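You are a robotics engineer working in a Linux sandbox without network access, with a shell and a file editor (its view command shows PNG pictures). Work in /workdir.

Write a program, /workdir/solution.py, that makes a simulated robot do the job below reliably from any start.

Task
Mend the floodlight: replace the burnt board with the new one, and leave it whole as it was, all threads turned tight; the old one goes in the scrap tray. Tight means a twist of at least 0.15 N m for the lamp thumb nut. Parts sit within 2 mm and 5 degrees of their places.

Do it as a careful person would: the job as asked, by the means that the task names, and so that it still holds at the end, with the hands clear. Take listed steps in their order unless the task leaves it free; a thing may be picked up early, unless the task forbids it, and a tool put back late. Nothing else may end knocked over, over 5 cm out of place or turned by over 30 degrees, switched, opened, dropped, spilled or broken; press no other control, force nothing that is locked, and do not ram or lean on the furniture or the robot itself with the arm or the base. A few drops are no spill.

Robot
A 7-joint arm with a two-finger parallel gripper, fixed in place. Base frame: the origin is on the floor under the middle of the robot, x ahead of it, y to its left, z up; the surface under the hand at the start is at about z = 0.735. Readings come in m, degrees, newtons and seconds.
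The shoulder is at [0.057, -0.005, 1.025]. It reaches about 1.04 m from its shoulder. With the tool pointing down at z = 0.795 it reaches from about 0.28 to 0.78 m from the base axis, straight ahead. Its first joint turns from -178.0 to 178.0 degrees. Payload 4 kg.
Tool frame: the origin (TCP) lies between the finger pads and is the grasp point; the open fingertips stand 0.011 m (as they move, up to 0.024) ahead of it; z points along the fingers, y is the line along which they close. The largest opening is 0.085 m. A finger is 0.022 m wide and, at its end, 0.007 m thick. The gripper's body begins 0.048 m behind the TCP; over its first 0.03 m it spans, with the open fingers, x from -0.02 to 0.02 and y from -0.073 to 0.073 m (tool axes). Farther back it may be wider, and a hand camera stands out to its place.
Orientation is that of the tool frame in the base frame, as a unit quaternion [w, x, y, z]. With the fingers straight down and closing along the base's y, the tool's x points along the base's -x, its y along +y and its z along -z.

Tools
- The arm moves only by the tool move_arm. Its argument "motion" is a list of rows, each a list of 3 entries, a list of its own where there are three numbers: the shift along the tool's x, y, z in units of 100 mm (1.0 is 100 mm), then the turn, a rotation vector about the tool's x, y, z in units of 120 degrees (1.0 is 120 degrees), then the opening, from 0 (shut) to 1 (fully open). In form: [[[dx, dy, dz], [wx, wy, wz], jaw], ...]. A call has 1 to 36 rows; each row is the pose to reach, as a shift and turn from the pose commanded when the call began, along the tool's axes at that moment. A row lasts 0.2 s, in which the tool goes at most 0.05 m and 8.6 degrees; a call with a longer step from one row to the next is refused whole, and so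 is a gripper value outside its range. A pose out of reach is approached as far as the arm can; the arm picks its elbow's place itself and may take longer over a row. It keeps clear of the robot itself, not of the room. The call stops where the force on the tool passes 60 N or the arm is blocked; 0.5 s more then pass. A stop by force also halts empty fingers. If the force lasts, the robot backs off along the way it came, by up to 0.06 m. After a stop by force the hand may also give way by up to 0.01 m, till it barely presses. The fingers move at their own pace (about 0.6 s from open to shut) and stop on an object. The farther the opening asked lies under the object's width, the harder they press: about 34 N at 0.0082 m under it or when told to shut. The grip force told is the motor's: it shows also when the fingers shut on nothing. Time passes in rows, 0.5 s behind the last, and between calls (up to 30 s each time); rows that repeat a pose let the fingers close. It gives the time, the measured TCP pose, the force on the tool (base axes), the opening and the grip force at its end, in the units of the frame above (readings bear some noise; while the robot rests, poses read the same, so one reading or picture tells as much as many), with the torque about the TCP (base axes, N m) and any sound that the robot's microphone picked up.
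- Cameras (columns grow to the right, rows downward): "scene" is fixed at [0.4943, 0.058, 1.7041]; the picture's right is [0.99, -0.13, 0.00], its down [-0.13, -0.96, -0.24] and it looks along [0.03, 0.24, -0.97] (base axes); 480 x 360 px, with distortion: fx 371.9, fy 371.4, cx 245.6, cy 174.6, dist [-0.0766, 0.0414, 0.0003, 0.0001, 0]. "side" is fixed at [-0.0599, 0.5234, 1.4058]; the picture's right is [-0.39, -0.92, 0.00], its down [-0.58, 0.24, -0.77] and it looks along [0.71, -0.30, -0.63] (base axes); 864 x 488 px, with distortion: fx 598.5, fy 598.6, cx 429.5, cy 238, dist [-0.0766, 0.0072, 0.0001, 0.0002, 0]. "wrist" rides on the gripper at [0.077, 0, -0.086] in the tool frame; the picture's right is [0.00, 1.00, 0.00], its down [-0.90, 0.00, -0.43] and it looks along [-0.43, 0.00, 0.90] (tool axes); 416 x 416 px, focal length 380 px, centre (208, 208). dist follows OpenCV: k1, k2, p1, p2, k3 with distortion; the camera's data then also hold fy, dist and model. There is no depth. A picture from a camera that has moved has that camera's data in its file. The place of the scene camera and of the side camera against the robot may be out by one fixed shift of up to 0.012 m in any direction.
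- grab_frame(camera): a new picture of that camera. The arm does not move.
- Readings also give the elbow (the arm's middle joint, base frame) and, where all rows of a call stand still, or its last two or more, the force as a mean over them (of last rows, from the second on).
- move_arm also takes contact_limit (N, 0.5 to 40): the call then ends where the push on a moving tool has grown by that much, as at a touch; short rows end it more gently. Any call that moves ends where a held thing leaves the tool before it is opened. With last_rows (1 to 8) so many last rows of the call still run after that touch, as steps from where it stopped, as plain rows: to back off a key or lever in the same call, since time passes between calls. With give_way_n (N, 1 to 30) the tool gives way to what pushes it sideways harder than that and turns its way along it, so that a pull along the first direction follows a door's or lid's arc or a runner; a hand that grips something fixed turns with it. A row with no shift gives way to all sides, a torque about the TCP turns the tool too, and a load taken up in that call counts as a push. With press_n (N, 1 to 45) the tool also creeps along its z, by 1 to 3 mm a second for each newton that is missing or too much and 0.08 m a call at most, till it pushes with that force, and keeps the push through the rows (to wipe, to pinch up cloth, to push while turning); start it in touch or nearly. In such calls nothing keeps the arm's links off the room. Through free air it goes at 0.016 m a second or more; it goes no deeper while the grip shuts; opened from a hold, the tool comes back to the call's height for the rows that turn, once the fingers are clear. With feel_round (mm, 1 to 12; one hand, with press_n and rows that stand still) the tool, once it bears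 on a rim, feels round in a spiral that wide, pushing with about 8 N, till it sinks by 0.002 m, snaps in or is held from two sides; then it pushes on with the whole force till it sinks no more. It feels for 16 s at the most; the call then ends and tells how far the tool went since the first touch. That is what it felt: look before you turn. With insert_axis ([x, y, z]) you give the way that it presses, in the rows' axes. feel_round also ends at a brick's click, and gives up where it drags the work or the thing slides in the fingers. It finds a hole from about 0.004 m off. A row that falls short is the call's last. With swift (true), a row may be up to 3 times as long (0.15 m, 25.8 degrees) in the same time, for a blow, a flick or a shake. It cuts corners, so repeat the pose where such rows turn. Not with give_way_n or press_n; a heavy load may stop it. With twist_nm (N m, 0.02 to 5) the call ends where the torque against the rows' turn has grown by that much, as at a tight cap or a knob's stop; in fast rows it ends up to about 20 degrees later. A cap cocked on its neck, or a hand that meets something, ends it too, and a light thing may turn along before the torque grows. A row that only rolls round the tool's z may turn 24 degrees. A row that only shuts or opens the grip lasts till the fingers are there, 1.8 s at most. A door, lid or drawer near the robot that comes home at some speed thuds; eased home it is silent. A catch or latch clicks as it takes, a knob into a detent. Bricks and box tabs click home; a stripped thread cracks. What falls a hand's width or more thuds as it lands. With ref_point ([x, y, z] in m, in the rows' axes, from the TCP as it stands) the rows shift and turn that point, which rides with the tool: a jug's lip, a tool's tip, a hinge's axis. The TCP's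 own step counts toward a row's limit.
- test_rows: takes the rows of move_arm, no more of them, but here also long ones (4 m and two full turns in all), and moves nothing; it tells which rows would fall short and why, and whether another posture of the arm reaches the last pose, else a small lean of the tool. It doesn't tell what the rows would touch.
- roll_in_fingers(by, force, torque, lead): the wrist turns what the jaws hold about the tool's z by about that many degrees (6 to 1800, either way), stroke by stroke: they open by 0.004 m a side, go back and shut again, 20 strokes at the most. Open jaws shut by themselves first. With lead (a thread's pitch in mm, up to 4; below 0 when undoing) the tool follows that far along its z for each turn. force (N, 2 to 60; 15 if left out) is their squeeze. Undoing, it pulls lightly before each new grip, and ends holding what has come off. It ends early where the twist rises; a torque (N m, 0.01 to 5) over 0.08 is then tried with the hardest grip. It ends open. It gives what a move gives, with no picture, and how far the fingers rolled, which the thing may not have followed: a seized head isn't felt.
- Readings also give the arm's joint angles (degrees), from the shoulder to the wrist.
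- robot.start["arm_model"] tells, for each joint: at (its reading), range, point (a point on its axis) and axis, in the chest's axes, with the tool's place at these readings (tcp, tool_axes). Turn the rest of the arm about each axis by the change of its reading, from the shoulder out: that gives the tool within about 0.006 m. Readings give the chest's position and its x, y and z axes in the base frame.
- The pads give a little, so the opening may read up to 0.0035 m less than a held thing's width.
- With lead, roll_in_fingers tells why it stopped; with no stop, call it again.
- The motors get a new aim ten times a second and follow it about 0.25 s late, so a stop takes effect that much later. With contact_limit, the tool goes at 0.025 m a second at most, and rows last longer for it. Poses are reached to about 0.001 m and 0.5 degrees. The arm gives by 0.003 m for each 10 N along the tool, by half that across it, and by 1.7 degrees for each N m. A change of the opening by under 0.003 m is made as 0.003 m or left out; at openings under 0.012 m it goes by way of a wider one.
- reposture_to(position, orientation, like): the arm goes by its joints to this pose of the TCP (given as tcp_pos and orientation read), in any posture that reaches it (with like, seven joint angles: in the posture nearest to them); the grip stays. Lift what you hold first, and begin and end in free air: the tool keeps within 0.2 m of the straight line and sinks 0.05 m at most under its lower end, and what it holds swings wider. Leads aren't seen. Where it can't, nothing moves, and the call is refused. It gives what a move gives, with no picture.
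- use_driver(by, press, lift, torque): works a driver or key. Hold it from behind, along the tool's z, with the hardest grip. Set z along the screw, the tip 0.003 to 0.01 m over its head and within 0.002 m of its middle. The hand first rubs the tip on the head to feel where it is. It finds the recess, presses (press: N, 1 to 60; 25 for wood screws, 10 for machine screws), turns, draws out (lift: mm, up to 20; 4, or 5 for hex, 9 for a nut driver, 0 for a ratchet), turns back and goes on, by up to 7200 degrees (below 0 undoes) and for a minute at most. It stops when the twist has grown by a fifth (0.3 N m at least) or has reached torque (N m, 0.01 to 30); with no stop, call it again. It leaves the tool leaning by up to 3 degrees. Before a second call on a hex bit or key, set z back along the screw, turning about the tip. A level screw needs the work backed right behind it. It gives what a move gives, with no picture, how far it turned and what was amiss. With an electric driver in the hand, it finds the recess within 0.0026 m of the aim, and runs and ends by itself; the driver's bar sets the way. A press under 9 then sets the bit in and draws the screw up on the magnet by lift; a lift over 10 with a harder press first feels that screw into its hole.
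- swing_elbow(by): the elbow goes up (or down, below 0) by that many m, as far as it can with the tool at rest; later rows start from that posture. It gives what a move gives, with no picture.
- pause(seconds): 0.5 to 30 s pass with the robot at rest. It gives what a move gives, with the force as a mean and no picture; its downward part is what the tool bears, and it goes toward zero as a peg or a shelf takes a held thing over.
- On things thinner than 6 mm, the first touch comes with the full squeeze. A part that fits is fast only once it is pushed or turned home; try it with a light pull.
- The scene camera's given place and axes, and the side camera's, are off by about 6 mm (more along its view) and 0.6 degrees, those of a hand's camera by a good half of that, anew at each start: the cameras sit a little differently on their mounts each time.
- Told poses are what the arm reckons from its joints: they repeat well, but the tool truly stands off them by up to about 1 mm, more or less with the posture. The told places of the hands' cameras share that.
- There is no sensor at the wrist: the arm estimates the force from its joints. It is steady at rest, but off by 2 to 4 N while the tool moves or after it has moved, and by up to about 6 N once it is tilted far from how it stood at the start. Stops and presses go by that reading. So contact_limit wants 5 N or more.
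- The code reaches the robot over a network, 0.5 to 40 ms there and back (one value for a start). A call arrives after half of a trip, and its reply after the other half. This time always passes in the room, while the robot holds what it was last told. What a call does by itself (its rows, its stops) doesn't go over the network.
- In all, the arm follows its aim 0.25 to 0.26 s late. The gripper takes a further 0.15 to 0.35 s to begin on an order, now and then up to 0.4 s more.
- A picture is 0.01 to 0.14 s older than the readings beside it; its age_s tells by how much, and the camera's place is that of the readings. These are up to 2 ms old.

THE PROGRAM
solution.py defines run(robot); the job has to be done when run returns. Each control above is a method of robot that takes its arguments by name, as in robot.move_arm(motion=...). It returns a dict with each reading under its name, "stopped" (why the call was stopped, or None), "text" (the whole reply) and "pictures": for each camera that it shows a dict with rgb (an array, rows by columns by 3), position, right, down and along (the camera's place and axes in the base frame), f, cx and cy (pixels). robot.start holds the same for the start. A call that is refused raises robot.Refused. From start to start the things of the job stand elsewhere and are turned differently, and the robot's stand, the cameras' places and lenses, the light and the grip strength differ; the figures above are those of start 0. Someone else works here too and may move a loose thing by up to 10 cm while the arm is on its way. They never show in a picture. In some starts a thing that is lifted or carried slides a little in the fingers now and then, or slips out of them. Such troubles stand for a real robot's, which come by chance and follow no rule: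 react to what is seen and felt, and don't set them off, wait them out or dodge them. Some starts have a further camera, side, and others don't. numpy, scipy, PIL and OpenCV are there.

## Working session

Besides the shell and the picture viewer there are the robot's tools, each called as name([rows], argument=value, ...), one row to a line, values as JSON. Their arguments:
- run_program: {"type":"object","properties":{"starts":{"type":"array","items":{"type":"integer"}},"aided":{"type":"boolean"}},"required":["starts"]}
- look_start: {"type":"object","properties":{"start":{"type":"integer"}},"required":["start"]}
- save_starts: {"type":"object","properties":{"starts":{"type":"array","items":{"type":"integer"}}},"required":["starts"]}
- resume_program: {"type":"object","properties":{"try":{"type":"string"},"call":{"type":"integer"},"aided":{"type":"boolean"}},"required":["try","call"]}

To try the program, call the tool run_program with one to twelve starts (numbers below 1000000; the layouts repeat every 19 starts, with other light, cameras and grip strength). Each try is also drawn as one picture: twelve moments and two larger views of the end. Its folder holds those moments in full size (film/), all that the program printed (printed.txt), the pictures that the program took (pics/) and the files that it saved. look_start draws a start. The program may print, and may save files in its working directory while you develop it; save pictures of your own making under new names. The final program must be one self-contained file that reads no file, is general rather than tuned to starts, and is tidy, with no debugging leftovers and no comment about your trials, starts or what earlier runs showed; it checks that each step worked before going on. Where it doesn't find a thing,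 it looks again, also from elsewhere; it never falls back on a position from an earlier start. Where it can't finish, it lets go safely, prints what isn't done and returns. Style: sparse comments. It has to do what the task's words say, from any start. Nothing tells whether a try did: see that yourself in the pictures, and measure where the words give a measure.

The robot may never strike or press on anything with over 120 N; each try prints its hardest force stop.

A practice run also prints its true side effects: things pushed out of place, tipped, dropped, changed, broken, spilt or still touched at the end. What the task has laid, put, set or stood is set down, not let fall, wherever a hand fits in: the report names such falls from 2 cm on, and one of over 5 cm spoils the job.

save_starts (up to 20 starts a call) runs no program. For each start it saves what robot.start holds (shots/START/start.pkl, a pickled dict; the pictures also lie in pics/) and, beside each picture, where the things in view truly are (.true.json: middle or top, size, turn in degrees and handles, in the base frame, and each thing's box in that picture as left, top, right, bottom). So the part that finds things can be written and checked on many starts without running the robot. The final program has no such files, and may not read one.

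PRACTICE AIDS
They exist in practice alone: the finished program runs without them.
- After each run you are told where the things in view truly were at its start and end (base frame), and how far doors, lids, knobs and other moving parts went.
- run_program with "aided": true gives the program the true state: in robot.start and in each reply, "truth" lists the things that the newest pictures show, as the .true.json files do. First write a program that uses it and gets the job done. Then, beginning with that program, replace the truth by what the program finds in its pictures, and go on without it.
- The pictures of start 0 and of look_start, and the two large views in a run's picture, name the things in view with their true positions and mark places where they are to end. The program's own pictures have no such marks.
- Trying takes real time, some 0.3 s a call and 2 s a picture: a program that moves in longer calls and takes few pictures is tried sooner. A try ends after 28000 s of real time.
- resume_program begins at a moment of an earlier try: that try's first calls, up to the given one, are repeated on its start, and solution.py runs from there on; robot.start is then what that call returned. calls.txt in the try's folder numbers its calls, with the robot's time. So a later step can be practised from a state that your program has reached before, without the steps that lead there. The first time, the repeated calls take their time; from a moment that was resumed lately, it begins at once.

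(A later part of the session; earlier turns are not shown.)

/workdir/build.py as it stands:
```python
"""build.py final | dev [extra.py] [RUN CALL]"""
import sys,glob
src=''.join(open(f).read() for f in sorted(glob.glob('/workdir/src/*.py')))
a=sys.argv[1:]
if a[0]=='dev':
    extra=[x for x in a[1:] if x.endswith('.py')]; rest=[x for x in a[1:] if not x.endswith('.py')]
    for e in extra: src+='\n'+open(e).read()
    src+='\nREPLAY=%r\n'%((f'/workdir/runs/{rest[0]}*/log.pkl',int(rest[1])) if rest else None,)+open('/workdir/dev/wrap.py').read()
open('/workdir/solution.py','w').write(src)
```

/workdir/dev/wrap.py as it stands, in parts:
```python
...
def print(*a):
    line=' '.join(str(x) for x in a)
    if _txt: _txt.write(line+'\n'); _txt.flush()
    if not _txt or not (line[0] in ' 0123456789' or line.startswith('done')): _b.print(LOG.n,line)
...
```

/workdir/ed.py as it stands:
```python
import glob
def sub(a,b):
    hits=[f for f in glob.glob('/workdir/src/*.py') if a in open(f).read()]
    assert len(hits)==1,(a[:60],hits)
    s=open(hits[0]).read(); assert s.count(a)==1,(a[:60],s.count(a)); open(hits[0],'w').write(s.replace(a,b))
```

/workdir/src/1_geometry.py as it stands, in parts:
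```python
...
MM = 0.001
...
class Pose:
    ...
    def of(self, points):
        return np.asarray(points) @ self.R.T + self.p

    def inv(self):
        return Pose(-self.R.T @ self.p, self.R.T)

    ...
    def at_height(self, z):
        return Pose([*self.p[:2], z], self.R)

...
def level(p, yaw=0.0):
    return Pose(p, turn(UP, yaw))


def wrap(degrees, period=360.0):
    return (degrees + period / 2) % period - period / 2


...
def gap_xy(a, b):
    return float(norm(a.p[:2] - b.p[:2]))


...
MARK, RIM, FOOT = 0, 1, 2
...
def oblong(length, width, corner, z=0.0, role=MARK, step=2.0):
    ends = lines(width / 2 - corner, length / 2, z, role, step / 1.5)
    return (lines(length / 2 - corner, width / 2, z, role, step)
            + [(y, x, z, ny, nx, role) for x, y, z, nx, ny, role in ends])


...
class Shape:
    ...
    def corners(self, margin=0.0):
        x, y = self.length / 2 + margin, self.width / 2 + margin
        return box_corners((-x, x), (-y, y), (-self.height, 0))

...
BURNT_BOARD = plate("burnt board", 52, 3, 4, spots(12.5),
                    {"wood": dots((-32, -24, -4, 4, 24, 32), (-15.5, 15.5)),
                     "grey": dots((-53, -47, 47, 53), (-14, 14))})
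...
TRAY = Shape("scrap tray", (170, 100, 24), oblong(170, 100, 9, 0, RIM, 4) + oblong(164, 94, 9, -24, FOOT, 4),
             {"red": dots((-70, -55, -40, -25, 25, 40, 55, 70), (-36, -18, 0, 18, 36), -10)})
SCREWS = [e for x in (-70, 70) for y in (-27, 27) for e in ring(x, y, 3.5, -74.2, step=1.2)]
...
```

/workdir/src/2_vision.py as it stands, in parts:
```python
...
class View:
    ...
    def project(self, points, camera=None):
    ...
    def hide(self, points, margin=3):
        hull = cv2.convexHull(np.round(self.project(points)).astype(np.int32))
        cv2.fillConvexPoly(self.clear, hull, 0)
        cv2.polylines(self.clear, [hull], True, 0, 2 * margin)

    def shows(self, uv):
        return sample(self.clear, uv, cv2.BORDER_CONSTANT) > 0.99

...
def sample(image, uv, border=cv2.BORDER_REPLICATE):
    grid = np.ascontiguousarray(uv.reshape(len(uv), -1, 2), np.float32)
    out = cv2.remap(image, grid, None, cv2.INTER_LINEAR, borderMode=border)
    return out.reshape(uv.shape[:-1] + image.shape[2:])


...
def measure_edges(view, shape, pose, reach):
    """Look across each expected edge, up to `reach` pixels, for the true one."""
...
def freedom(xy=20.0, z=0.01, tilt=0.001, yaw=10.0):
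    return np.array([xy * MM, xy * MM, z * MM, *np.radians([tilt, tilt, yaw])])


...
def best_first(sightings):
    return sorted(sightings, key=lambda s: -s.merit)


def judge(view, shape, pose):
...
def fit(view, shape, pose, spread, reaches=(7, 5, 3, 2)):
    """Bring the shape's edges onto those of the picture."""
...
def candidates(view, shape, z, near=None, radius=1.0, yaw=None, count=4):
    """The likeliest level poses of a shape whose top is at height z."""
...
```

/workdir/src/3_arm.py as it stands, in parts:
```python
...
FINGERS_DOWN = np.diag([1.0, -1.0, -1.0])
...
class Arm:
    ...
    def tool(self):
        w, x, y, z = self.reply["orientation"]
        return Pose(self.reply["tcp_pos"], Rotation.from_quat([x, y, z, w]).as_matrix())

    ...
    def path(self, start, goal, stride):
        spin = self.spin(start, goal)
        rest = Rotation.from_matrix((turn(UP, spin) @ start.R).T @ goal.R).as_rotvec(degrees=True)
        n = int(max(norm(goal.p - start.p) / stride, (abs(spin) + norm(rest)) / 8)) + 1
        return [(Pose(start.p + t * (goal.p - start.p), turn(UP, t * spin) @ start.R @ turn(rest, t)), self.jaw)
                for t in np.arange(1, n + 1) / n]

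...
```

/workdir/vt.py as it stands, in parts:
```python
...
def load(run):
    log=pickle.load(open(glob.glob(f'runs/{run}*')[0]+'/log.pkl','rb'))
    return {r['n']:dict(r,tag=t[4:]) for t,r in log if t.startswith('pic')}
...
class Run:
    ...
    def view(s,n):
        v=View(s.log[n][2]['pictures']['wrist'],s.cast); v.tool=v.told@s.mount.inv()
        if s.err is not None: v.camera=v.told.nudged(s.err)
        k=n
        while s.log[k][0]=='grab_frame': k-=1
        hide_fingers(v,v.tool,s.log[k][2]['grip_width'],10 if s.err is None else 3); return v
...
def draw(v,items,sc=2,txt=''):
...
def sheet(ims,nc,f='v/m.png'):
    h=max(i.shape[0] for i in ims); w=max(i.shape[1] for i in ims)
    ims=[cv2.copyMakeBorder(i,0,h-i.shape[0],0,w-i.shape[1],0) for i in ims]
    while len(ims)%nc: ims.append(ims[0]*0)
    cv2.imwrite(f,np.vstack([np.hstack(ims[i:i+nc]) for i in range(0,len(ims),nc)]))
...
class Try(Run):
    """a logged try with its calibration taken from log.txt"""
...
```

View /workdir/runs/025_start118/film.png

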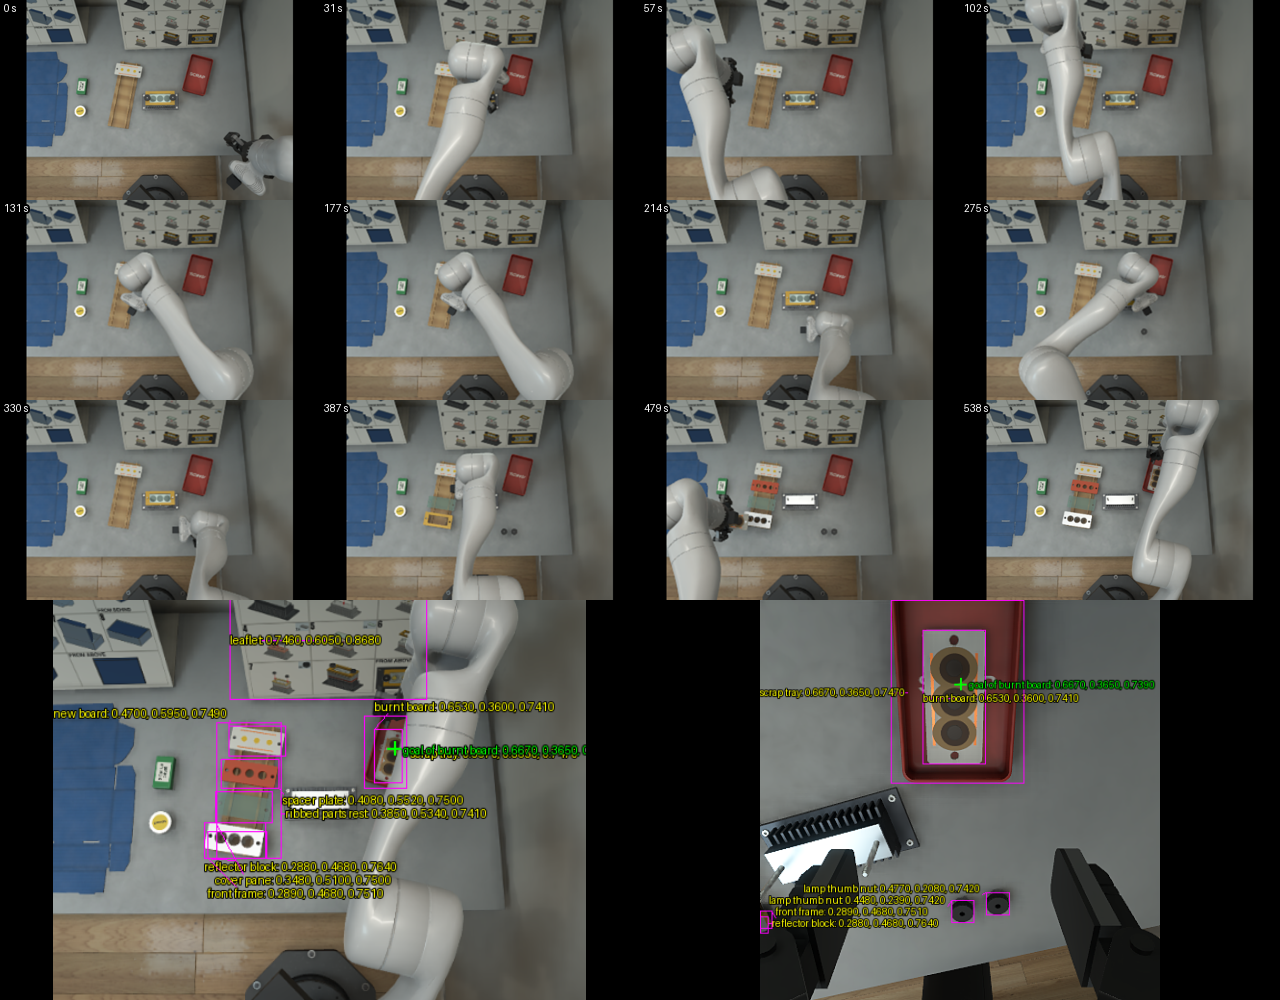

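```bash
cd /workdir && python3 - <<'E'
import cv2,glob,numpy as np
fs=sorted(glob.glob('runs/025_start118/pics/*_wrist.png'))
print([f[-13:-10] for f in fs])
ims=[]
for f in fs[:24]:
    im=cv2.resize(cv2.imread(f),(260,260),interpolation=cv2.INTER_AREA); cv2.putText(im,f[-13:-10],(3,14),0,0.5,(0,255,255),1); ims.append(im)
cv2.imwrite('v/m.png',np.vstack([np.hstack(ims[i:i+6]) for i in range(0,24,6)]))
E
python3 build.py dev
```

```text
['000', '005', '008', '011', '015', '017', '021', '025', '033', '035', '038', '042', '045', '051', '079', '087', '093', '118', '126', '129', '132', '137', '144', '147', '151', '155', '162', '166', '169', '173', '181', '184', '187', '191', '199', '202', '205', '211', '214', '217', '220', '225', '227', '230', '232', '235', '238', '240', '242', '246', '248', '251', '253']
```

View /workdir/v/m.png

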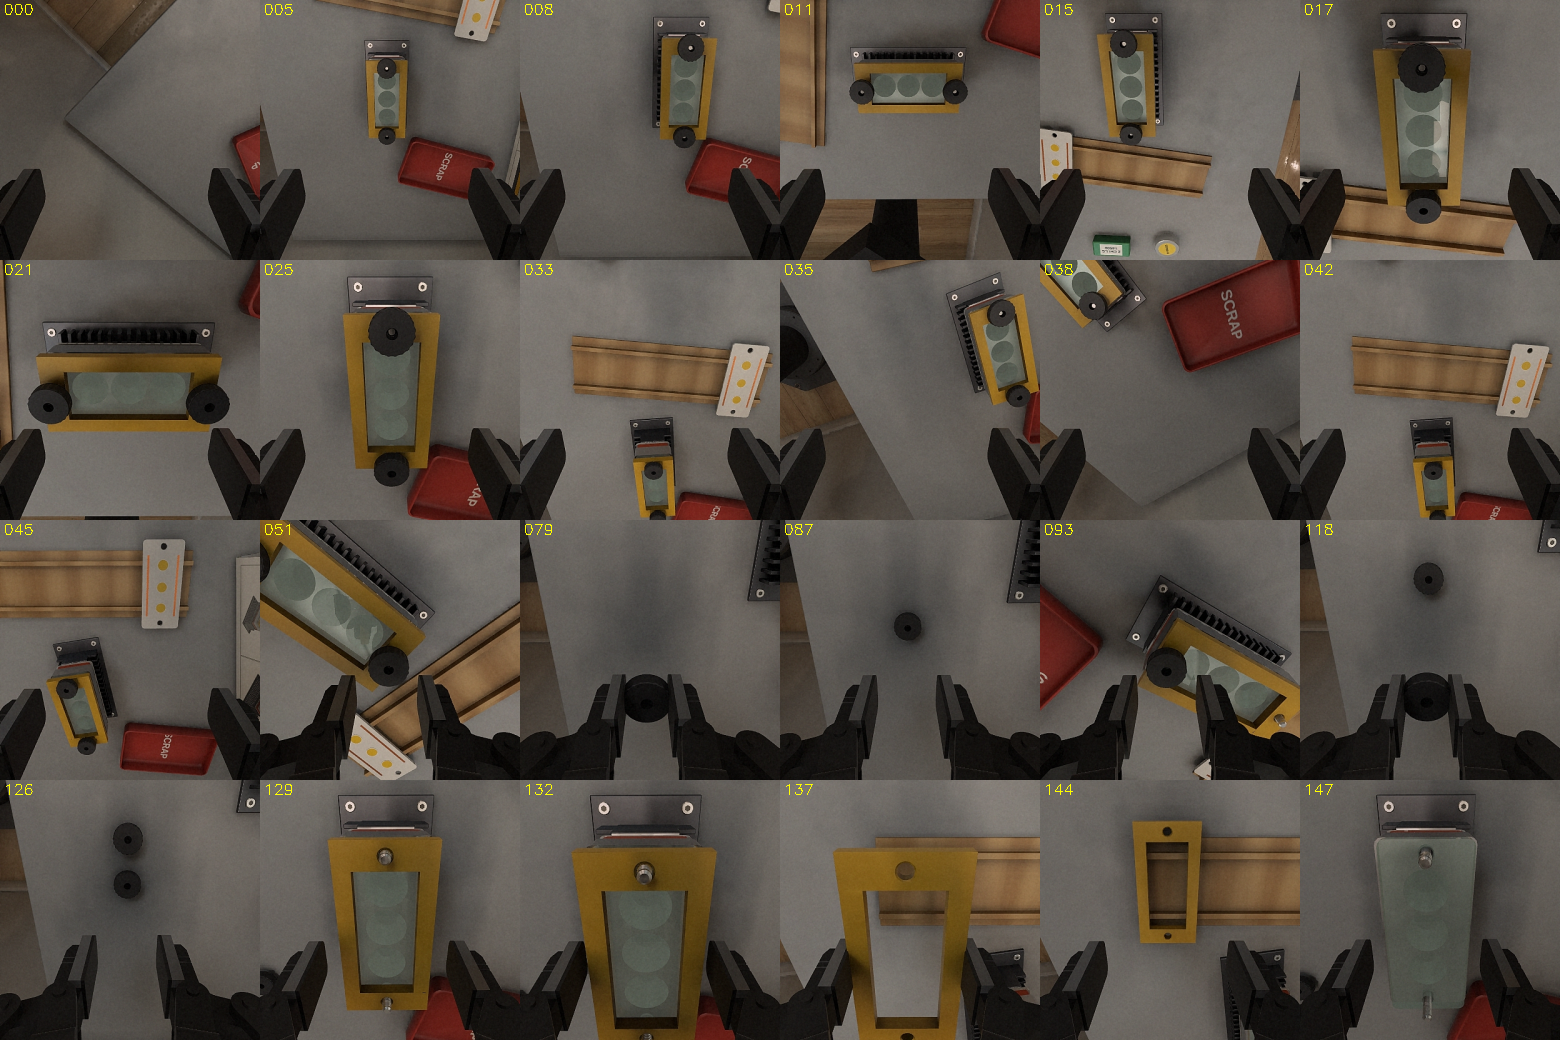

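run_program(starts=[118])

```text
start 118: the program ran to its end; ended at 535 s after 226 calls; force stops 0; side effects: none; picture: runs/026_start118/film.png
truly, at the start (base frame, m): new board middle [0.47, 0.595, 0.749], turned -55.0 degrees; spacer plate middle [0.47, 0.4, 0.78], turned -45.0 degrees; reflector block middle [0.47, 0.4, 0.792], turned -45.0 degrees; cover pane middle [0.47, 0.4, 0.804], turned -45.0 degrees; front frame middle [0.47, 0.4, 0.811], turned -45.0 degrees; lamp thumb nut middle [0.435, 0.435, 0.822], turned -45.0 degrees; lamp thumb nut middle [0.506, 0.364, 0.822], turned -45.0 degrees; burnt board middle [0.47, 0.4, 0.775], turned -45.0 degrees; scrap tray top [0.667, 0.364, 0.739], turned -61.0 degrees
truly, at the end (base frame, m): new board middle [0.47, 0.595, 0.749], turned -55.0 degrees; spacer plate middle [0.408, 0.551, 0.75], turned -55.0 degrees; reflector block middle [0.289, 0.467, 0.764], turned -55.0 degrees; cover pane middle [0.348, 0.509, 0.75], turned -55.0 degrees; front frame middle [0.289, 0.467, 0.751], turned -55.0 degrees; lamp thumb nut middle [0.448, 0.239, 0.742], turned 33.0 degrees; lamp thumb nut middle [0.479, 0.208, 0.742], turned 49.0 degrees; burnt board middle [0.653, 0.36, 0.741], turned -151.0 degrees; scrap tray top [0.667, 0.365, 0.739], turned -61.0 degrees; scrap tray middle [0.667, 0.365, 0.747], turned -61.0 degrees; leaflet middle [0.746, 0.605, 0.868], turned -44.0 degrees; ribbed parts rest middle [0.385, 0.534, 0.741], turned -55.0 degrees
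truly, parts that move: blue shipping box right side turns from 90 (shut) to 0 (open) degrees: 0 at the start, 0 to 0 on the way, 0 at the end; blue shipping box right back ear turns from 90 (shut) to 0 (open) degrees: 0 at the start, 0 to 0 on the way, 0 at the end; blue shipping box right front ear turns from 90 (shut) to 0 (open) degrees: -0 at the start, -0 to -0 on the way, -0 at the end; blue shipping box right lid wing turns from 90 (shut) to 0 (open) degrees: 0 at the start, 0 to 0 on the way, 0 at the end; blue shipping box front wall turns from 90 (shut) to 0 (open) degrees: -0 at the start, -0 to -0 on the way, -0 at the end
218 Not done, from this step on: lay the burnt board in the scrap tray (the scrap tray can't be found).
```

```bash
cd /workdir && grep -n -B1 "scrap tray\|calibrate" runs/026_start118/log.txt | cut -c1-220 | head -120; cat dev/wrap.py
```

```text
24-20 PIC survey>measure_lamp>lamp_views
25:      calibrate [ 0.91  0.62 -1.69] [-0.16  0.39  0.18] [470.1 400.  815. ] y135.0 t0.0 res 0.32
--
29-24 measure_lamp>rise>go t50.4 [470.2 399.9 870.5] F [1.0, 0.2, -0.4] w40.5/0 j 35 45 -17 72 13 63 81  
30:      calibrate [ 0.9   0.49 -1.42] [-0.16  0.39  0.18] [470.1 400.  814.7] y135.0 t0.0 res 0.32
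31:      detect scrap tray 0.9s [660.2 367.5 758.7] y34.1 t0.0 e0.47 c1.00 v0.64 | [642.1 320.8 758.7] y118.7 t0.0 e0.40 c0.57 v0.85
32:      detect scrap tray 1.0s [310.9 145.  758.7] y47.9 t0.0 e0.44 c0.00 v0.83 | [306.7 198.8 758.7] y135.2 t0.0 e0.46 c0.00 v1.00
33:      detect scrap tray 0.9s [449.7 411.  758.7] y134.9 t0.0 e0.59 c0.00 v1.00
--
35-26 PIC find_tray>looks_around>look_at
36:      detect scrap tray 0.9s [640.8 337.1 758.7] y118.7 t0.0 e0.48 c1.00 v0.58 | [621.6 326.4 758.7] y118.9 t0.0 e0.48 c0.80 v0.60
--
38-28 PIC find_tray>looks_around>look_at
39:      detect scrap tray 0.8s 
--
41-30 PIC find_tray>looks_around>look_at
42:      detect scrap tray 0.7s [652.7 360.3 758.7] y28.6 t0.0 e0.76 c1.00 v0.98 | [674.1 367.8 758.7] y29.0 t0.0 e0.68 c1.00 v0.70
--
274-      HOLD [-0.2   0.2   9.82] [ 0.7 -0.3  0. ] was [ 0.03  0.   10.27] [ 0.3 -0.4  0. ]
275:      fit scrap tray [652.7 360.6 758.7] y28.3 t0.0 e0.17 c1.00 v0.34
--
278-181 PIC find_tray>looks_around>look_at
279:      detect scrap tray 0.5s [733.  401.2 758.7] y28.6 t0.0 e0.67 c1.00 v0.46 | [648.7 357.2 758.7] y26.9 t0.0 e0.68 c1.00 v0.37
--
282-184 PIC find_tray>looks_around>look_at
283:      detect scrap tray 0.4s [667.7 361.  758.7] y25.7 t0.0 e0.63 c1.00 v0.49 | [687.4 362.4 758.7] y32.8 t0.0 e0.42 c1.00 v0.43
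--
286-187 PIC find_tray>looks_around>look_at
287:      detect scrap tray 0.4s [650.4 354.7 758.7] y27.5 t0.0 e0.76 c0.95 v0.49 | [672.5 366.1 758.7] y27.5 t0.0 e0.85 c1.00 v0.40
--
291-191 PIC find_tray>looks_around>look_at
292:      detect scrap tray 0.5s [457.4 581.4 758.7] y35.3 t0.0 e0.66 c0.79 v0.49 | [408.9 589.6 758.7] y125.2 t0.0 e0.51 c0.80 v0.57
--
294-193 PIC find_tray>looks_around>look_at
295:      detect scrap tray 0.6s 
--
298-196 PIC find_tray>looks_around>look_at
299:      detect scrap tray 0.4s [665.2 365.1 758.7] y27.2 t0.0 e0.79 c1.00 v0.45 | [574.9 318.7 758.7] y27.3 t0.0 e0.48 c1.00 v0.41
--
301-198 PIC find_tray>looks_around>look_at
302:      detect scrap tray 0.7s [439.9 566.2 758.7] y35.3 t0.0 e0.78 c0.47 v0.36 | [390.9 574.5 758.7] y125.5 t0.0 e0.57 c0.57 v0.37
--
305-201 PIC find_tray>looks_around>look_at
306:      detect scrap tray 0.7s [377.4 537.9 758.7] y35.2 t0.0 e0.67 c0.43 v0.74 | [354.4 521.7 758.7] y35.2 t0.0 e0.72 c0.41 v0.58
--
309-204 PIC find_tray>looks_around>look_at
310:      detect scrap tray 0.7s 
--
312-206 PIC find_tray>looks_around>look_at
313:      detect scrap tray 0.5s [675.3 355.  758.7] y29.0 t0.0 e0.58 c1.00 v0.46 | [625.6 368.9 758.7] y121.3 t0.0 e0.53 c0.94 v0.49
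--
315-208 PIC find_tray>looks_around>look_at
316:      detect scrap tray 0.5s [674.6 369.6 758.7] y28.3 t0.0 e1.00 c1.00 v0.25 | [695.5 380.9 758.7] y28.4 t0.0 e1.00 c1.00 v0.24
--
319-211 PIC find_tray>looks_around>look_at
320:      detect scrap tray 0.5s [452.6 589.4 758.7] y35.2 t0.0 e0.68 c1.00 v0.43 | [444.2 541.  758.7] y125.5 t0.0 e0.61 c0.64 v0.51
--
322-213 PIC find_tray>looks_around>look_at
323:      detect scrap tray 0.5s 
--
326-216 PIC find_tray>looks_around>look_at
327:      detect scrap tray 0.4s [660.  368.5 758.7] y35.3 t0.0 e0.53 c1.00 v0.41 | [665.9 345.6 758.7] y28.6 t0.0 e0.53 c0.81 v0.47
--
329-218 PIC find_tray>looks_around>look_at
330:      detect scrap tray 0.6s 
331:Not done, from this step on: lay the burnt board in the scrap tray (the scrap tray can't be found).

# ======== development logging (not part of the final program)
import pickle as _pickle, time as _time, traceback as _tb, sys as _sys, glob as _glob
np.set_printoptions(suppress=True, linewidth=200)
import builtins as _b
_txt=None if globals().get('OFFLINE') else open('log.txt','w')
def print(*a):
    line=' '.join(str(x) for x in a)
    if _txt: _txt.write(line+'\n'); _txt.flush()
    if not _txt or not (line[0] in ' 0123456789' or line.startswith('done')): _b.print(LOG.n,line)
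def _ps(p): return f'{(p.p*1000).round(1)} y{p.yaw:.1f} t{p.tilt:.1f}'
def _fs(s): return f'{_ps(s.pose)} e{s.edges:.2f} c{s.colour:.2f} v{s.share_in_view:.2f}'
def _where():
    names=[f.name for f in _tb.extract_stack() if f.name not in ('<module>','_run_code','_run_module_as_main','main','run','call','<lambda>','_where','wrapped','<genexpr>','<listcomp>','_run','carry','steps','look','_inj_run','sweep','straight_to','_check_hold')]
    return '>'.join(names[-3:])
class _Log:
    def __init__(s, robot, replay=None, upto=0):
        s.robot=robot; s.Refused=robot.Refused; s.replay=replay; s.upto=upto; s.n=0; s.views=[]
        s.start=replay[0][2] if replay else robot.start
        s.log=[('start',{},s.start,'')]
    def __getattr__(s,name):
        def call(**kw):
            s.n+=1; w=_where()
            if s.replay and s.n<=s.upto:
                if s.replay[s.n][0]!=name: raise RuntimeError(f'replay diverges at {s.n}: {name} vs {s.replay[s.n][0]} {w}')
                r=s.replay[s.n][2]
            else:
                try: r=getattr(s.robot,name)(**kw)
                except s.Refused as e:
                    print(s.n,'REFUSED',name,e,kw); s.n-=1; raise
            s.log.append((name,kw,r,w))
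            if name=='grab_frame': print(s.n,'PIC',w)
            else:
                ex={k:v for k,v in r.items() if k not in ('stopped','text','time','tcp_pos','orientation','contact_force','wrist_torque','grip_width','finger_force','joint angles','elbow',"joints allow a turn about the tool's z of",'chest position','chest axes','truth','pictures','mean force') and not k.startswith('stopped in')}
                print(s.n,w,f"t{r.get('time')}",(np.array(r['tcp_pos'])*1000).round(1),'F',r['contact_force'],f"w{r['grip_width']*1000:.1f}/{r['finger_force']:.0f}",'j',*[int(j) for j in r['joint angles']],('| '+r['stopped'].replace("the force on the tool changed by as much as was asked; the commanded pose now lies on the row's line, as far along as the tool got",'CONTACT')) if r['stopped'] else '',ex or '')
            if name=='grab_frame' and r.get('truth') is not None:
                s.truth=r['truth']
            return r
        return call
_depth=[0]
def _trace(name,show):
    f=globals()[name]
    def wrapped(*a,**k):
        _depth[0]+=1; t=_time.process_time()
        try: out=f(*a,**k)
        finally: _depth[0]-=1
        if not _depth[0]: show(a,out,_time.process_time()-t)
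        return out
    globals()[name]=wrapped
FITS=[]
_last=[None,0]
def _showfit(a,o,t):
    if globals().get('OFFLINE'): FITS.append((LOG.n,a[0],a[1],o))
    key=(LOG.n,a[1].name); _last[1]=_last[1]+1 if _last[0]==key else 0; _last[0]=key
    if _last[1]<4: print('      fit',a[1].name,_fs(o))
def _showdet(a,o,t):
    if o and globals().get('OFFLINE'): FITS.append((LOG.n,a[0],a[1],o[0]))
    print(f'      detect {a[1].name} {t:.1f}s',' | '.join(_fs(s) for s in o[:2]))
_trace('fit',_showfit); _trace('detect',_showdet)
_trace('calibrate',lambda a,o,t:print('      calibrate',(o[0][:3]*1000).round(2),np.degrees(o[0][3:]).round(2),_ps(o[1]),f'res {o[2]:.2f}'))
_ch=Repair.check_hold
def _check_hold(self,part,*a,**k):
    b=part.hold; v=_ch(self,part,*a,**k); h=part.hold
    print('      HOLD',(h.p*1000).round(2),Rotation.from_matrix(h.R@FINGERS_DOWN).as_rotvec(degrees=True).round(1),'was',(b.p*1000).round(2),Rotation.from_matrix(b.R@FINGERS_DOWN).as_rotvec(degrees=True).round(1)); return v
Repair.check_hold=_check_hold
_run=run
def run(robot):
    global LOG
    replay=_pickle.load(open(_glob.glob(REPLAY[0])[0],'rb')) if REPLAY else None
    LOG=_Log(robot,replay,REPLAY[1] if REPLAY else 0)
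    try: _run(LOG)
    except Exception: print(_tb.format_exc())
    finally:
        if not globals().get('OFFLINE'): _pickle.dump(LOG.log,open('log.pkl','wb'))
```

```bash
cd /workdir && ls runs | tr '\n' ' '; ls shots | tr '\n' ' '; python3 - <<'E'
from vt import *
import json
T=Try('026_start118')
true=level([0.667,0.3645,0.759],29)
ims=[]
for n in (7,30,181,187):
    if n not in T.pics: n=[p for p in T.pics if 'measure' in T.log[p][3]][0]
    v=T.view(n)
    ims.append(draw(v,[(TRAY,true)],1,f'{n} '+fs(judge(v,TRAY,true))[-20:]))
    r,g,b=np.moveaxis(v.image/v.cast+4,-1,0)
    red=(r-(g+b)/2)/(r+g+b)
    ims.append(cv2.cvtColor(np.clip(red*500+30,0,255).astype('u1'),cv2.COLOR_GRAY2BGR))
sheet(ims,4)
print(open(glob.glob('shots/0/**/*wrist*.true.json',recursive=True)[0]).read()[:600])
E
```

```text
002_start1 003_start1 004_start1 005_start1 006_start1 007_start0 007_start17 007_start3 007_start9 008_start1 008_start17 008_start3 009_start0 009_start17 009_start2 009_start3 009_start4 009_start5 009_start6 009_start7 010_start10 010_start11 010_start12 010_start13 010_start14 010_start15 010_start16 010_start18 010_start2 010_start6 010_start8 010_start9 011_start21 011_start27 011_start28 011_start30 011_start33 011_start37 012_start12 012_start28 012_start29 012_start33 012_start42 012_start44 013_start50 013_start51 013_start52 013_start53 013_start54 013_start55 014_start53 014_start56 014_start57 014_start58 014_start59 014_start60 015_start59 016_start53 016_start56 016_start57 016_start58 016_start59 016_start61 017_start100 017_start101 017_start102 017_start103 017_start104 017_start61 018_start101 019_start101 020_start101 021_start53 021_start56 021_start57 021_start58 021_start59 021_start61 022_start101 022_start105 022_start106 022_start58 022_start59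 022_start61 023_start107 023_start108 023_start109 023_start110 023_start111 023_start59 024_start112 024_start113 024_start114 024_start115 024_start116 024_start117 025_start118 025_start119 025_start120 025_start121 025_start122 025_start123 026_start118 0 1 10 11 12 13 14 15 16 17 18 2 3 4 5 6 7 8 9 {"time_s": 0.0, "things": [{"name": "new board", "centre": [0.463, 0.49, 0.749], "size": [0.116, 0.052, 0.003], "yaw": -43.0, "tilt": 0, "foot_top_z": [0.747, 0.75]}, {"name": "spacer plate", "centre": [0.541, 0.258, 0.78], "size": [0.116, 0.048, 0.007], "yaw": -45.0, "tilt": 0, "foot_top_z": [0.776, 0.783], "box": [299, 134, 371, 213]}, {"name": "reflector block", "centre": [0.541, 0.258, 0.792], "size": [0.116, 0.054, 0.018], "yaw": -45.0, "tilt": 0, "foot_top_z": [0.783, 0.801], "box": [295, 134, 390, 222]}, {"name": "cover pane", "centre": [0.541, 0.258, 0.804], "size": [0.116, 0.05, 0.006
```

View /workdir/v/m.png

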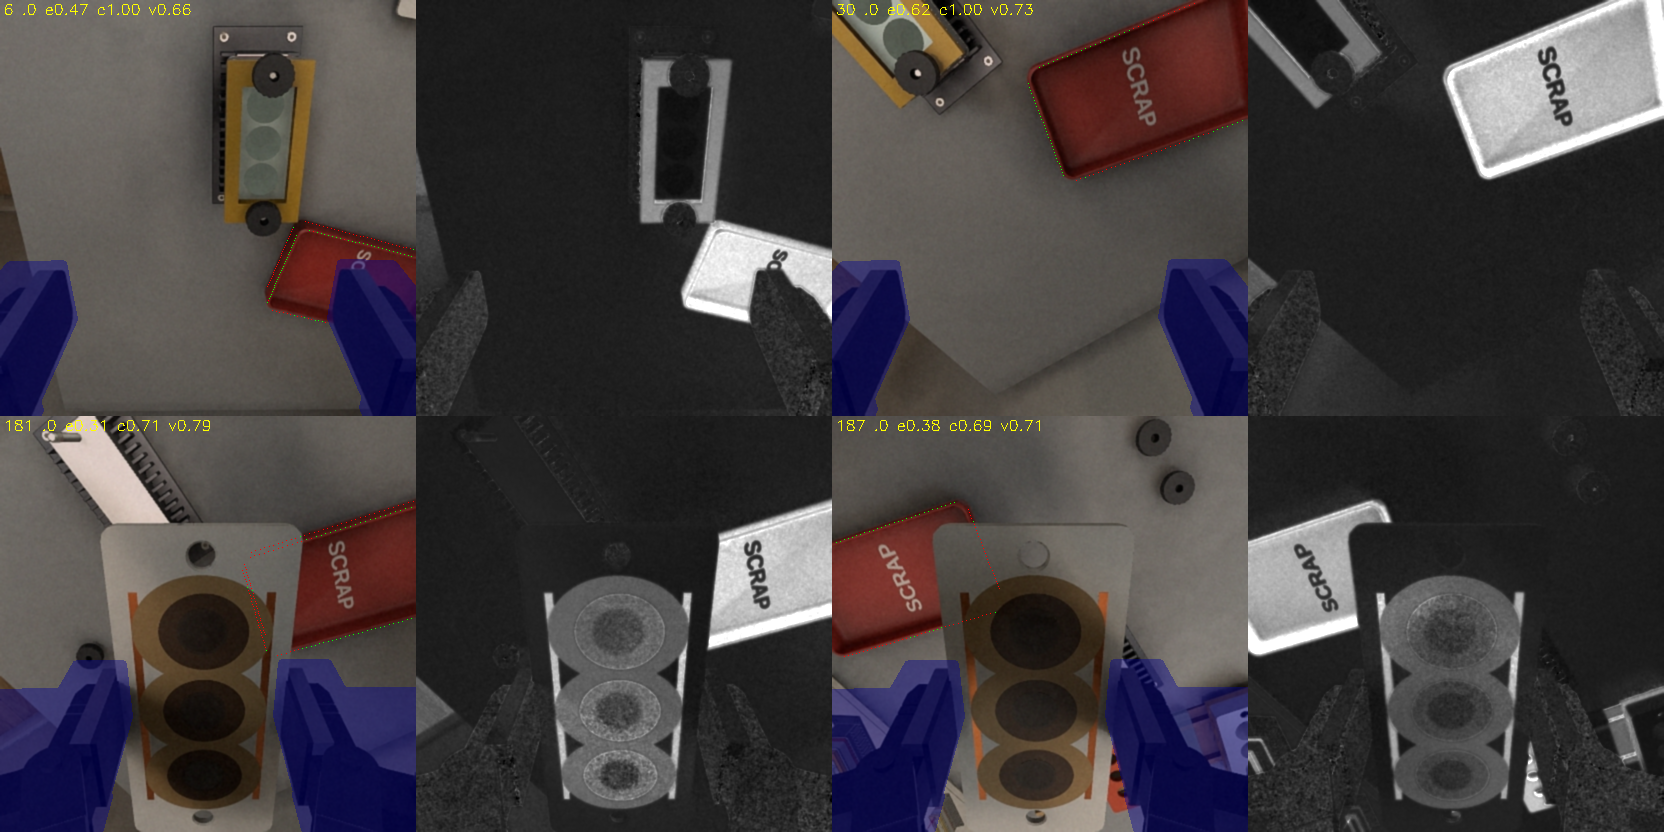

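```bash
cd /workdir && cp -r src src_025 && python3 - <<'E'
from ed import sub
sub('''    """Edges and coloured places of a thing."""

    def __init__(self, name, size, edges, colours, bodies=(), glass=False):''','''    """Edges and coloured places of a thing; with a tint, it is known by the outline of that tint."""

    def __init__(self, name, size, edges, colours, bodies=(), tint=None):''')
sub('''        self.glass = glass
        self.wall = 0.0 if self.length < 30 * MM or glass else''','''        self.tint = tint
        self.wall = 0.0 if self.length < 30 * MM or tint else''')
sub(''', glass=True)''',''', tint="green")''')
sub('''-10)})

SCREWS''','''-10)}, tint="red")

SCREWS''')
sub('''        green = np.float32(self.image / self.cast @ [-0.87, 1.16, -0.29])
        self.green = np.dstack([np.maximum(green, 0.3 * green - 2)] * 3)
        self.noise, self.green_noise = (float(np.median(norm(np.diff(image, axis=1), axis=2))) + 0.3
                                        for image in (self.image, self.green))
''','''        r, g, b = np.moveaxis(np.float32(self.image / self.cast), -1, 0)
        green = 1.16 * g - 0.87 * r - 0.29 * b
        self.tints = {None: self.image,
                      "green": np.dstack([np.maximum(green, 0.3 * green - 2)] * 3),
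                      "red": np.dstack([100 * np.clip((r - g) / (r + g + 20), 0, 0.3)] * 3)}
        self.noise = {tint: float(np.median(norm(np.diff(image, axis=1), axis=2))) + 0.3
                      for tint, image in self.tints.items()}
''')
sub('''    image, noise = (view.green, view.green_noise) if shape.glass else (view.image, view.noise)
''','''    image, noise = view.tints[shape.tint], view.noise[shape.tint]
''')
E
grep -n "noise\|glass\|\.green" src/*.py
cat > t34.py <<'E'
from vt import *
import json
def truth(start):
    for f in glob.glob(f'shots/{start%19}/**/*.true.json',recursive=True):
        for t in json.load(open(f))['things']:
            if t['name']=='scrap tray': return level([*t['centre'][:2],0.759],t['yaw']+90),t
if __name__=='__main__':
    print(truth(4))
    rows=[]
    for name in '026_start118 023_start107 023_start108 023_start109 023_start110 023_start111 022_start105 022_start106 017_start100 017_start102 017_start103 017_start104'.split():
        T=Try(name); tr,_=truth(int(name.split('start')[1])); tr=tr.at_height(T.lamp.p[2]-0.056)
        for n in T.pics:
            w=T.log[n][3]
            if not any(k in w for k in ('lamp_views','find_lamp','survey','find_tray')): continue
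            v=T.view(n); eye=tr.inv().of(v.camera.p)
            # silhouette offset in mm on the rim plane, against the slope of the line of sight
            rim=TRAY.roles==RIM
            P,N=TRAY.points[rim],TRAY.normals[rim]
            ds=np.arange(-12,30,0.25)*MM
            uv=v.project(tr.of(P[:,None]+N[:,None]*ds[:,None]))
            ok=v.shows(uv).all(1)
            red=sample(v.tints['red'],uv)[...,0]
            for i in np.flatnonzero(ok&(red[:,:8].min(1)>20)&(red[:,-1]<8)):
                k=np.argmax(red[i]<15); e=eye-P[i]
                rows.append(((e@N[i])/e[2],ds[k]/MM,e[2]))
    a=np.array(rows)
    for lo in np.arange(-0.8,0.9,0.1):
        s=a[(a[:,0]>=lo)&(a[:,0]<lo+0.1)]
        if len(s): print(f'{lo+0.05:.2f} n{len(s)} {np.percentile(s[:,1],[10,50,90])} h{s[:,2].mean():.2f}')
E
python3 t34.py
```

```text
src/2_vision.py:28:        self.noise = {tint: float(np.median(norm(np.diff(image, axis=1), axis=2))) + 0.3
src/2_vision.py:125:    image, noise = view.tints[shape.tint], view.noise[shape.tint]
src/2_vision.py:130:    strength = mid ** 2 / (mid ** 2 + (2.0 * noise) ** 2)Traceback (most recent call last):
  File "/workdir/t34.py", line 8, in <module>
    print(truth(4))
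          ~~~~~^^^
  File "/workdir/t34.py", line 6, in truth
    if t['name']=='scrap tray': return level([*t['centre'][:2],0.759],t['yaw']+90),t
                                               ~^^^^^^^^^^
KeyError: 'centre'
```

```bash
cd /workdir && python3 - <<'E'
import json,glob
for f in glob.glob('shots/4/**/*.true.json',recursive=True):
    print(f,[t for t in json.load(open(f))['things'] if t['name']=='scrap tray'])
E
```

```text
shots/4/pics/000_wrist.true.json [{'name': 'scrap tray', 'top': [0.667, 0.364, 0.739], 'size': [0.092, 0.162], 'yaw': -61.0}]
shots/4/pics/000_side.true.json [{'name': 'scrap tray', 'top': [0.667, 0.364, 0.739], 'size': [0.092, 0.162], 'yaw': -61.0}]
shots/4/pics/000_scene.true.json [{'name': 'scrap tray', 'top': [0.667, 0.364, 0.739], 'size': [0.092, 0.162], 'yaw': -61.0}]
```

```bash
cd /workdir && sed -i "s/t\['centre'\]/t['top']/" t34.py && python3 t34.py
```

```text
(<vt.Pose object at 0x7f0b8c280e10>, {'name': 'scrap tray', 'top': [0.667, 0.364, 0.739], 'size': [0.092, 0.162], 'yaw': -61.0})
-0.75 n290 [-1.    0.25  1.5 ] h0.37
-0.65 n194 [-3.   -0.75  1.75] h0.34
-0.55 n287 [-0.5  0.5  2.5] h0.29
-0.45 n796 [-0.75  0.25  1.75] h0.33
-0.35 n590 [-0.75  0.75  2.5 ] h0.33
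-0.25 n404 [-1.25  0.5   1.75] h0.30
-0.15 n308 [-1.475  0.5    1.75 ] h0.34
-0.05 n563 [-0.5  0.5  1.5] h0.32
0.05 n586 [-0.5   1.5   2.75] h0.32
0.15 n359 [1.25 2.   4.  ] h0.31
0.25 n287 [3.25 4.25 5.  ] h0.31
0.35 n198 [4.425 5.75  6.5  ] h0.30
0.45 n314 [ 3.15  7.75 10.  ] h0.33
0.55 n344 [ 1.075  8.75  10.25 ] h0.35
0.65 n58 [ 3.35  10.    12.075] h0.30
0.75 n195 [ 8.35 14.25 14.75] h0.32
0.85 n106 [13.25 15.25 16.5 ] h0.25
```

```bash
cd /workdir && python3 - <<'E'
from ed import sub
sub("oblong(170, 100, 9, 0, RIM, 4) + oblong(164, 94, 9, -24, FOOT, 4)","oblong(171, 101, 9, 0, RIM, 4) + oblong(169, 99, 9, -19, FOOT, 4)")
E
cat > t35.py <<'E'
from vt import *
from t34 import truth
from multiprocessing import Pool
import os
cv2.setNumThreads(1)
def held_mask(T,n,v):
    k=n
    while T.log[k][0]=='grab_frame': k-=1
    w=T.log[k][2]['grip_width']; f=T.log[k][2]['finger_force']
    if f>5 and 0.045<w<0.058:
        v.hide((v.tool@Pose([0,0,0.010],FINGERS_DOWN)).of(BURNT_BOARD.corners(2*MM))); return True
    return False
def job(name):
    out=[]
    try: T=Try(name)
    except Exception as e: return out
    tr,_=truth(int(name.split('start')[1])); z=T.lamp.p[2]-0.056; tr=tr.at_height(z)
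    for n in T.pics:
        w=T.log[n][3]
        if not any(k in w for k in ('lamp_views','find_lamp','survey','find_tray','looks_around','scrap')): continue
        v=T.view(n); held=held_mask(T,n,v)
        if 'in_tray' in w or ('find_tray' in w and n>150 and not held): v.hide(tr.at_height(z-0.017).of(BURNT_BOARD.corners()),1)
        t=time.process_time()
        res=best_first(fit(v,TRAY,p,freedom(),(24,16,11,7,5,3,2)) for p in candidates(v,TRAY,z))
        j=judge(v,TRAY,tr); jt=fit(v,TRAY,tr,freedom(xy=3,yaw=2))
        if res:
            s=res[0]; e=measure_edges(v,TRAY,s.pose,3); hit=(np.abs(e.offsets)<1.1)&(e.weights>0.5)
            ends=int((hit&(np.abs(e.points[:,0])>83*MM)).sum()); sides=int((hit&(np.abs(e.points[:,1])>48*MM)).sum())
            out.append((name,n,w,held,j.share_in_view,jt.edges,gap_xy(s.pose,tr)/MM,wrap(s.pose.yaw-tr.yaw,180),s.edges,s.colour,s.share_in_view,ends,sides,time.process_time()-t))
        else: out.append((name,n,w,held,j.share_in_view,jt.edges,999,0,0,0,0,0,0,0))
    return out
if __name__=='__main__':
    names=[os.path.basename(os.path.dirname(f)) for f in sorted(glob.glob('runs/*/log.txt')) if os.path.basename(os.path.dirname(f))[:3]>='010']
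    with Pool(min(6,os.cpu_count())) as p: R=[r for o in p.map(job,names,1) for r in o]
    pickle.dump(R,open('tray.pkl','wb')); print(len(names),len(R))
E
nproc; time python3 t35.py
```

```text
2
71 878
real	5m7.926s
user	9m50.420s
sys	0m5.794s
```

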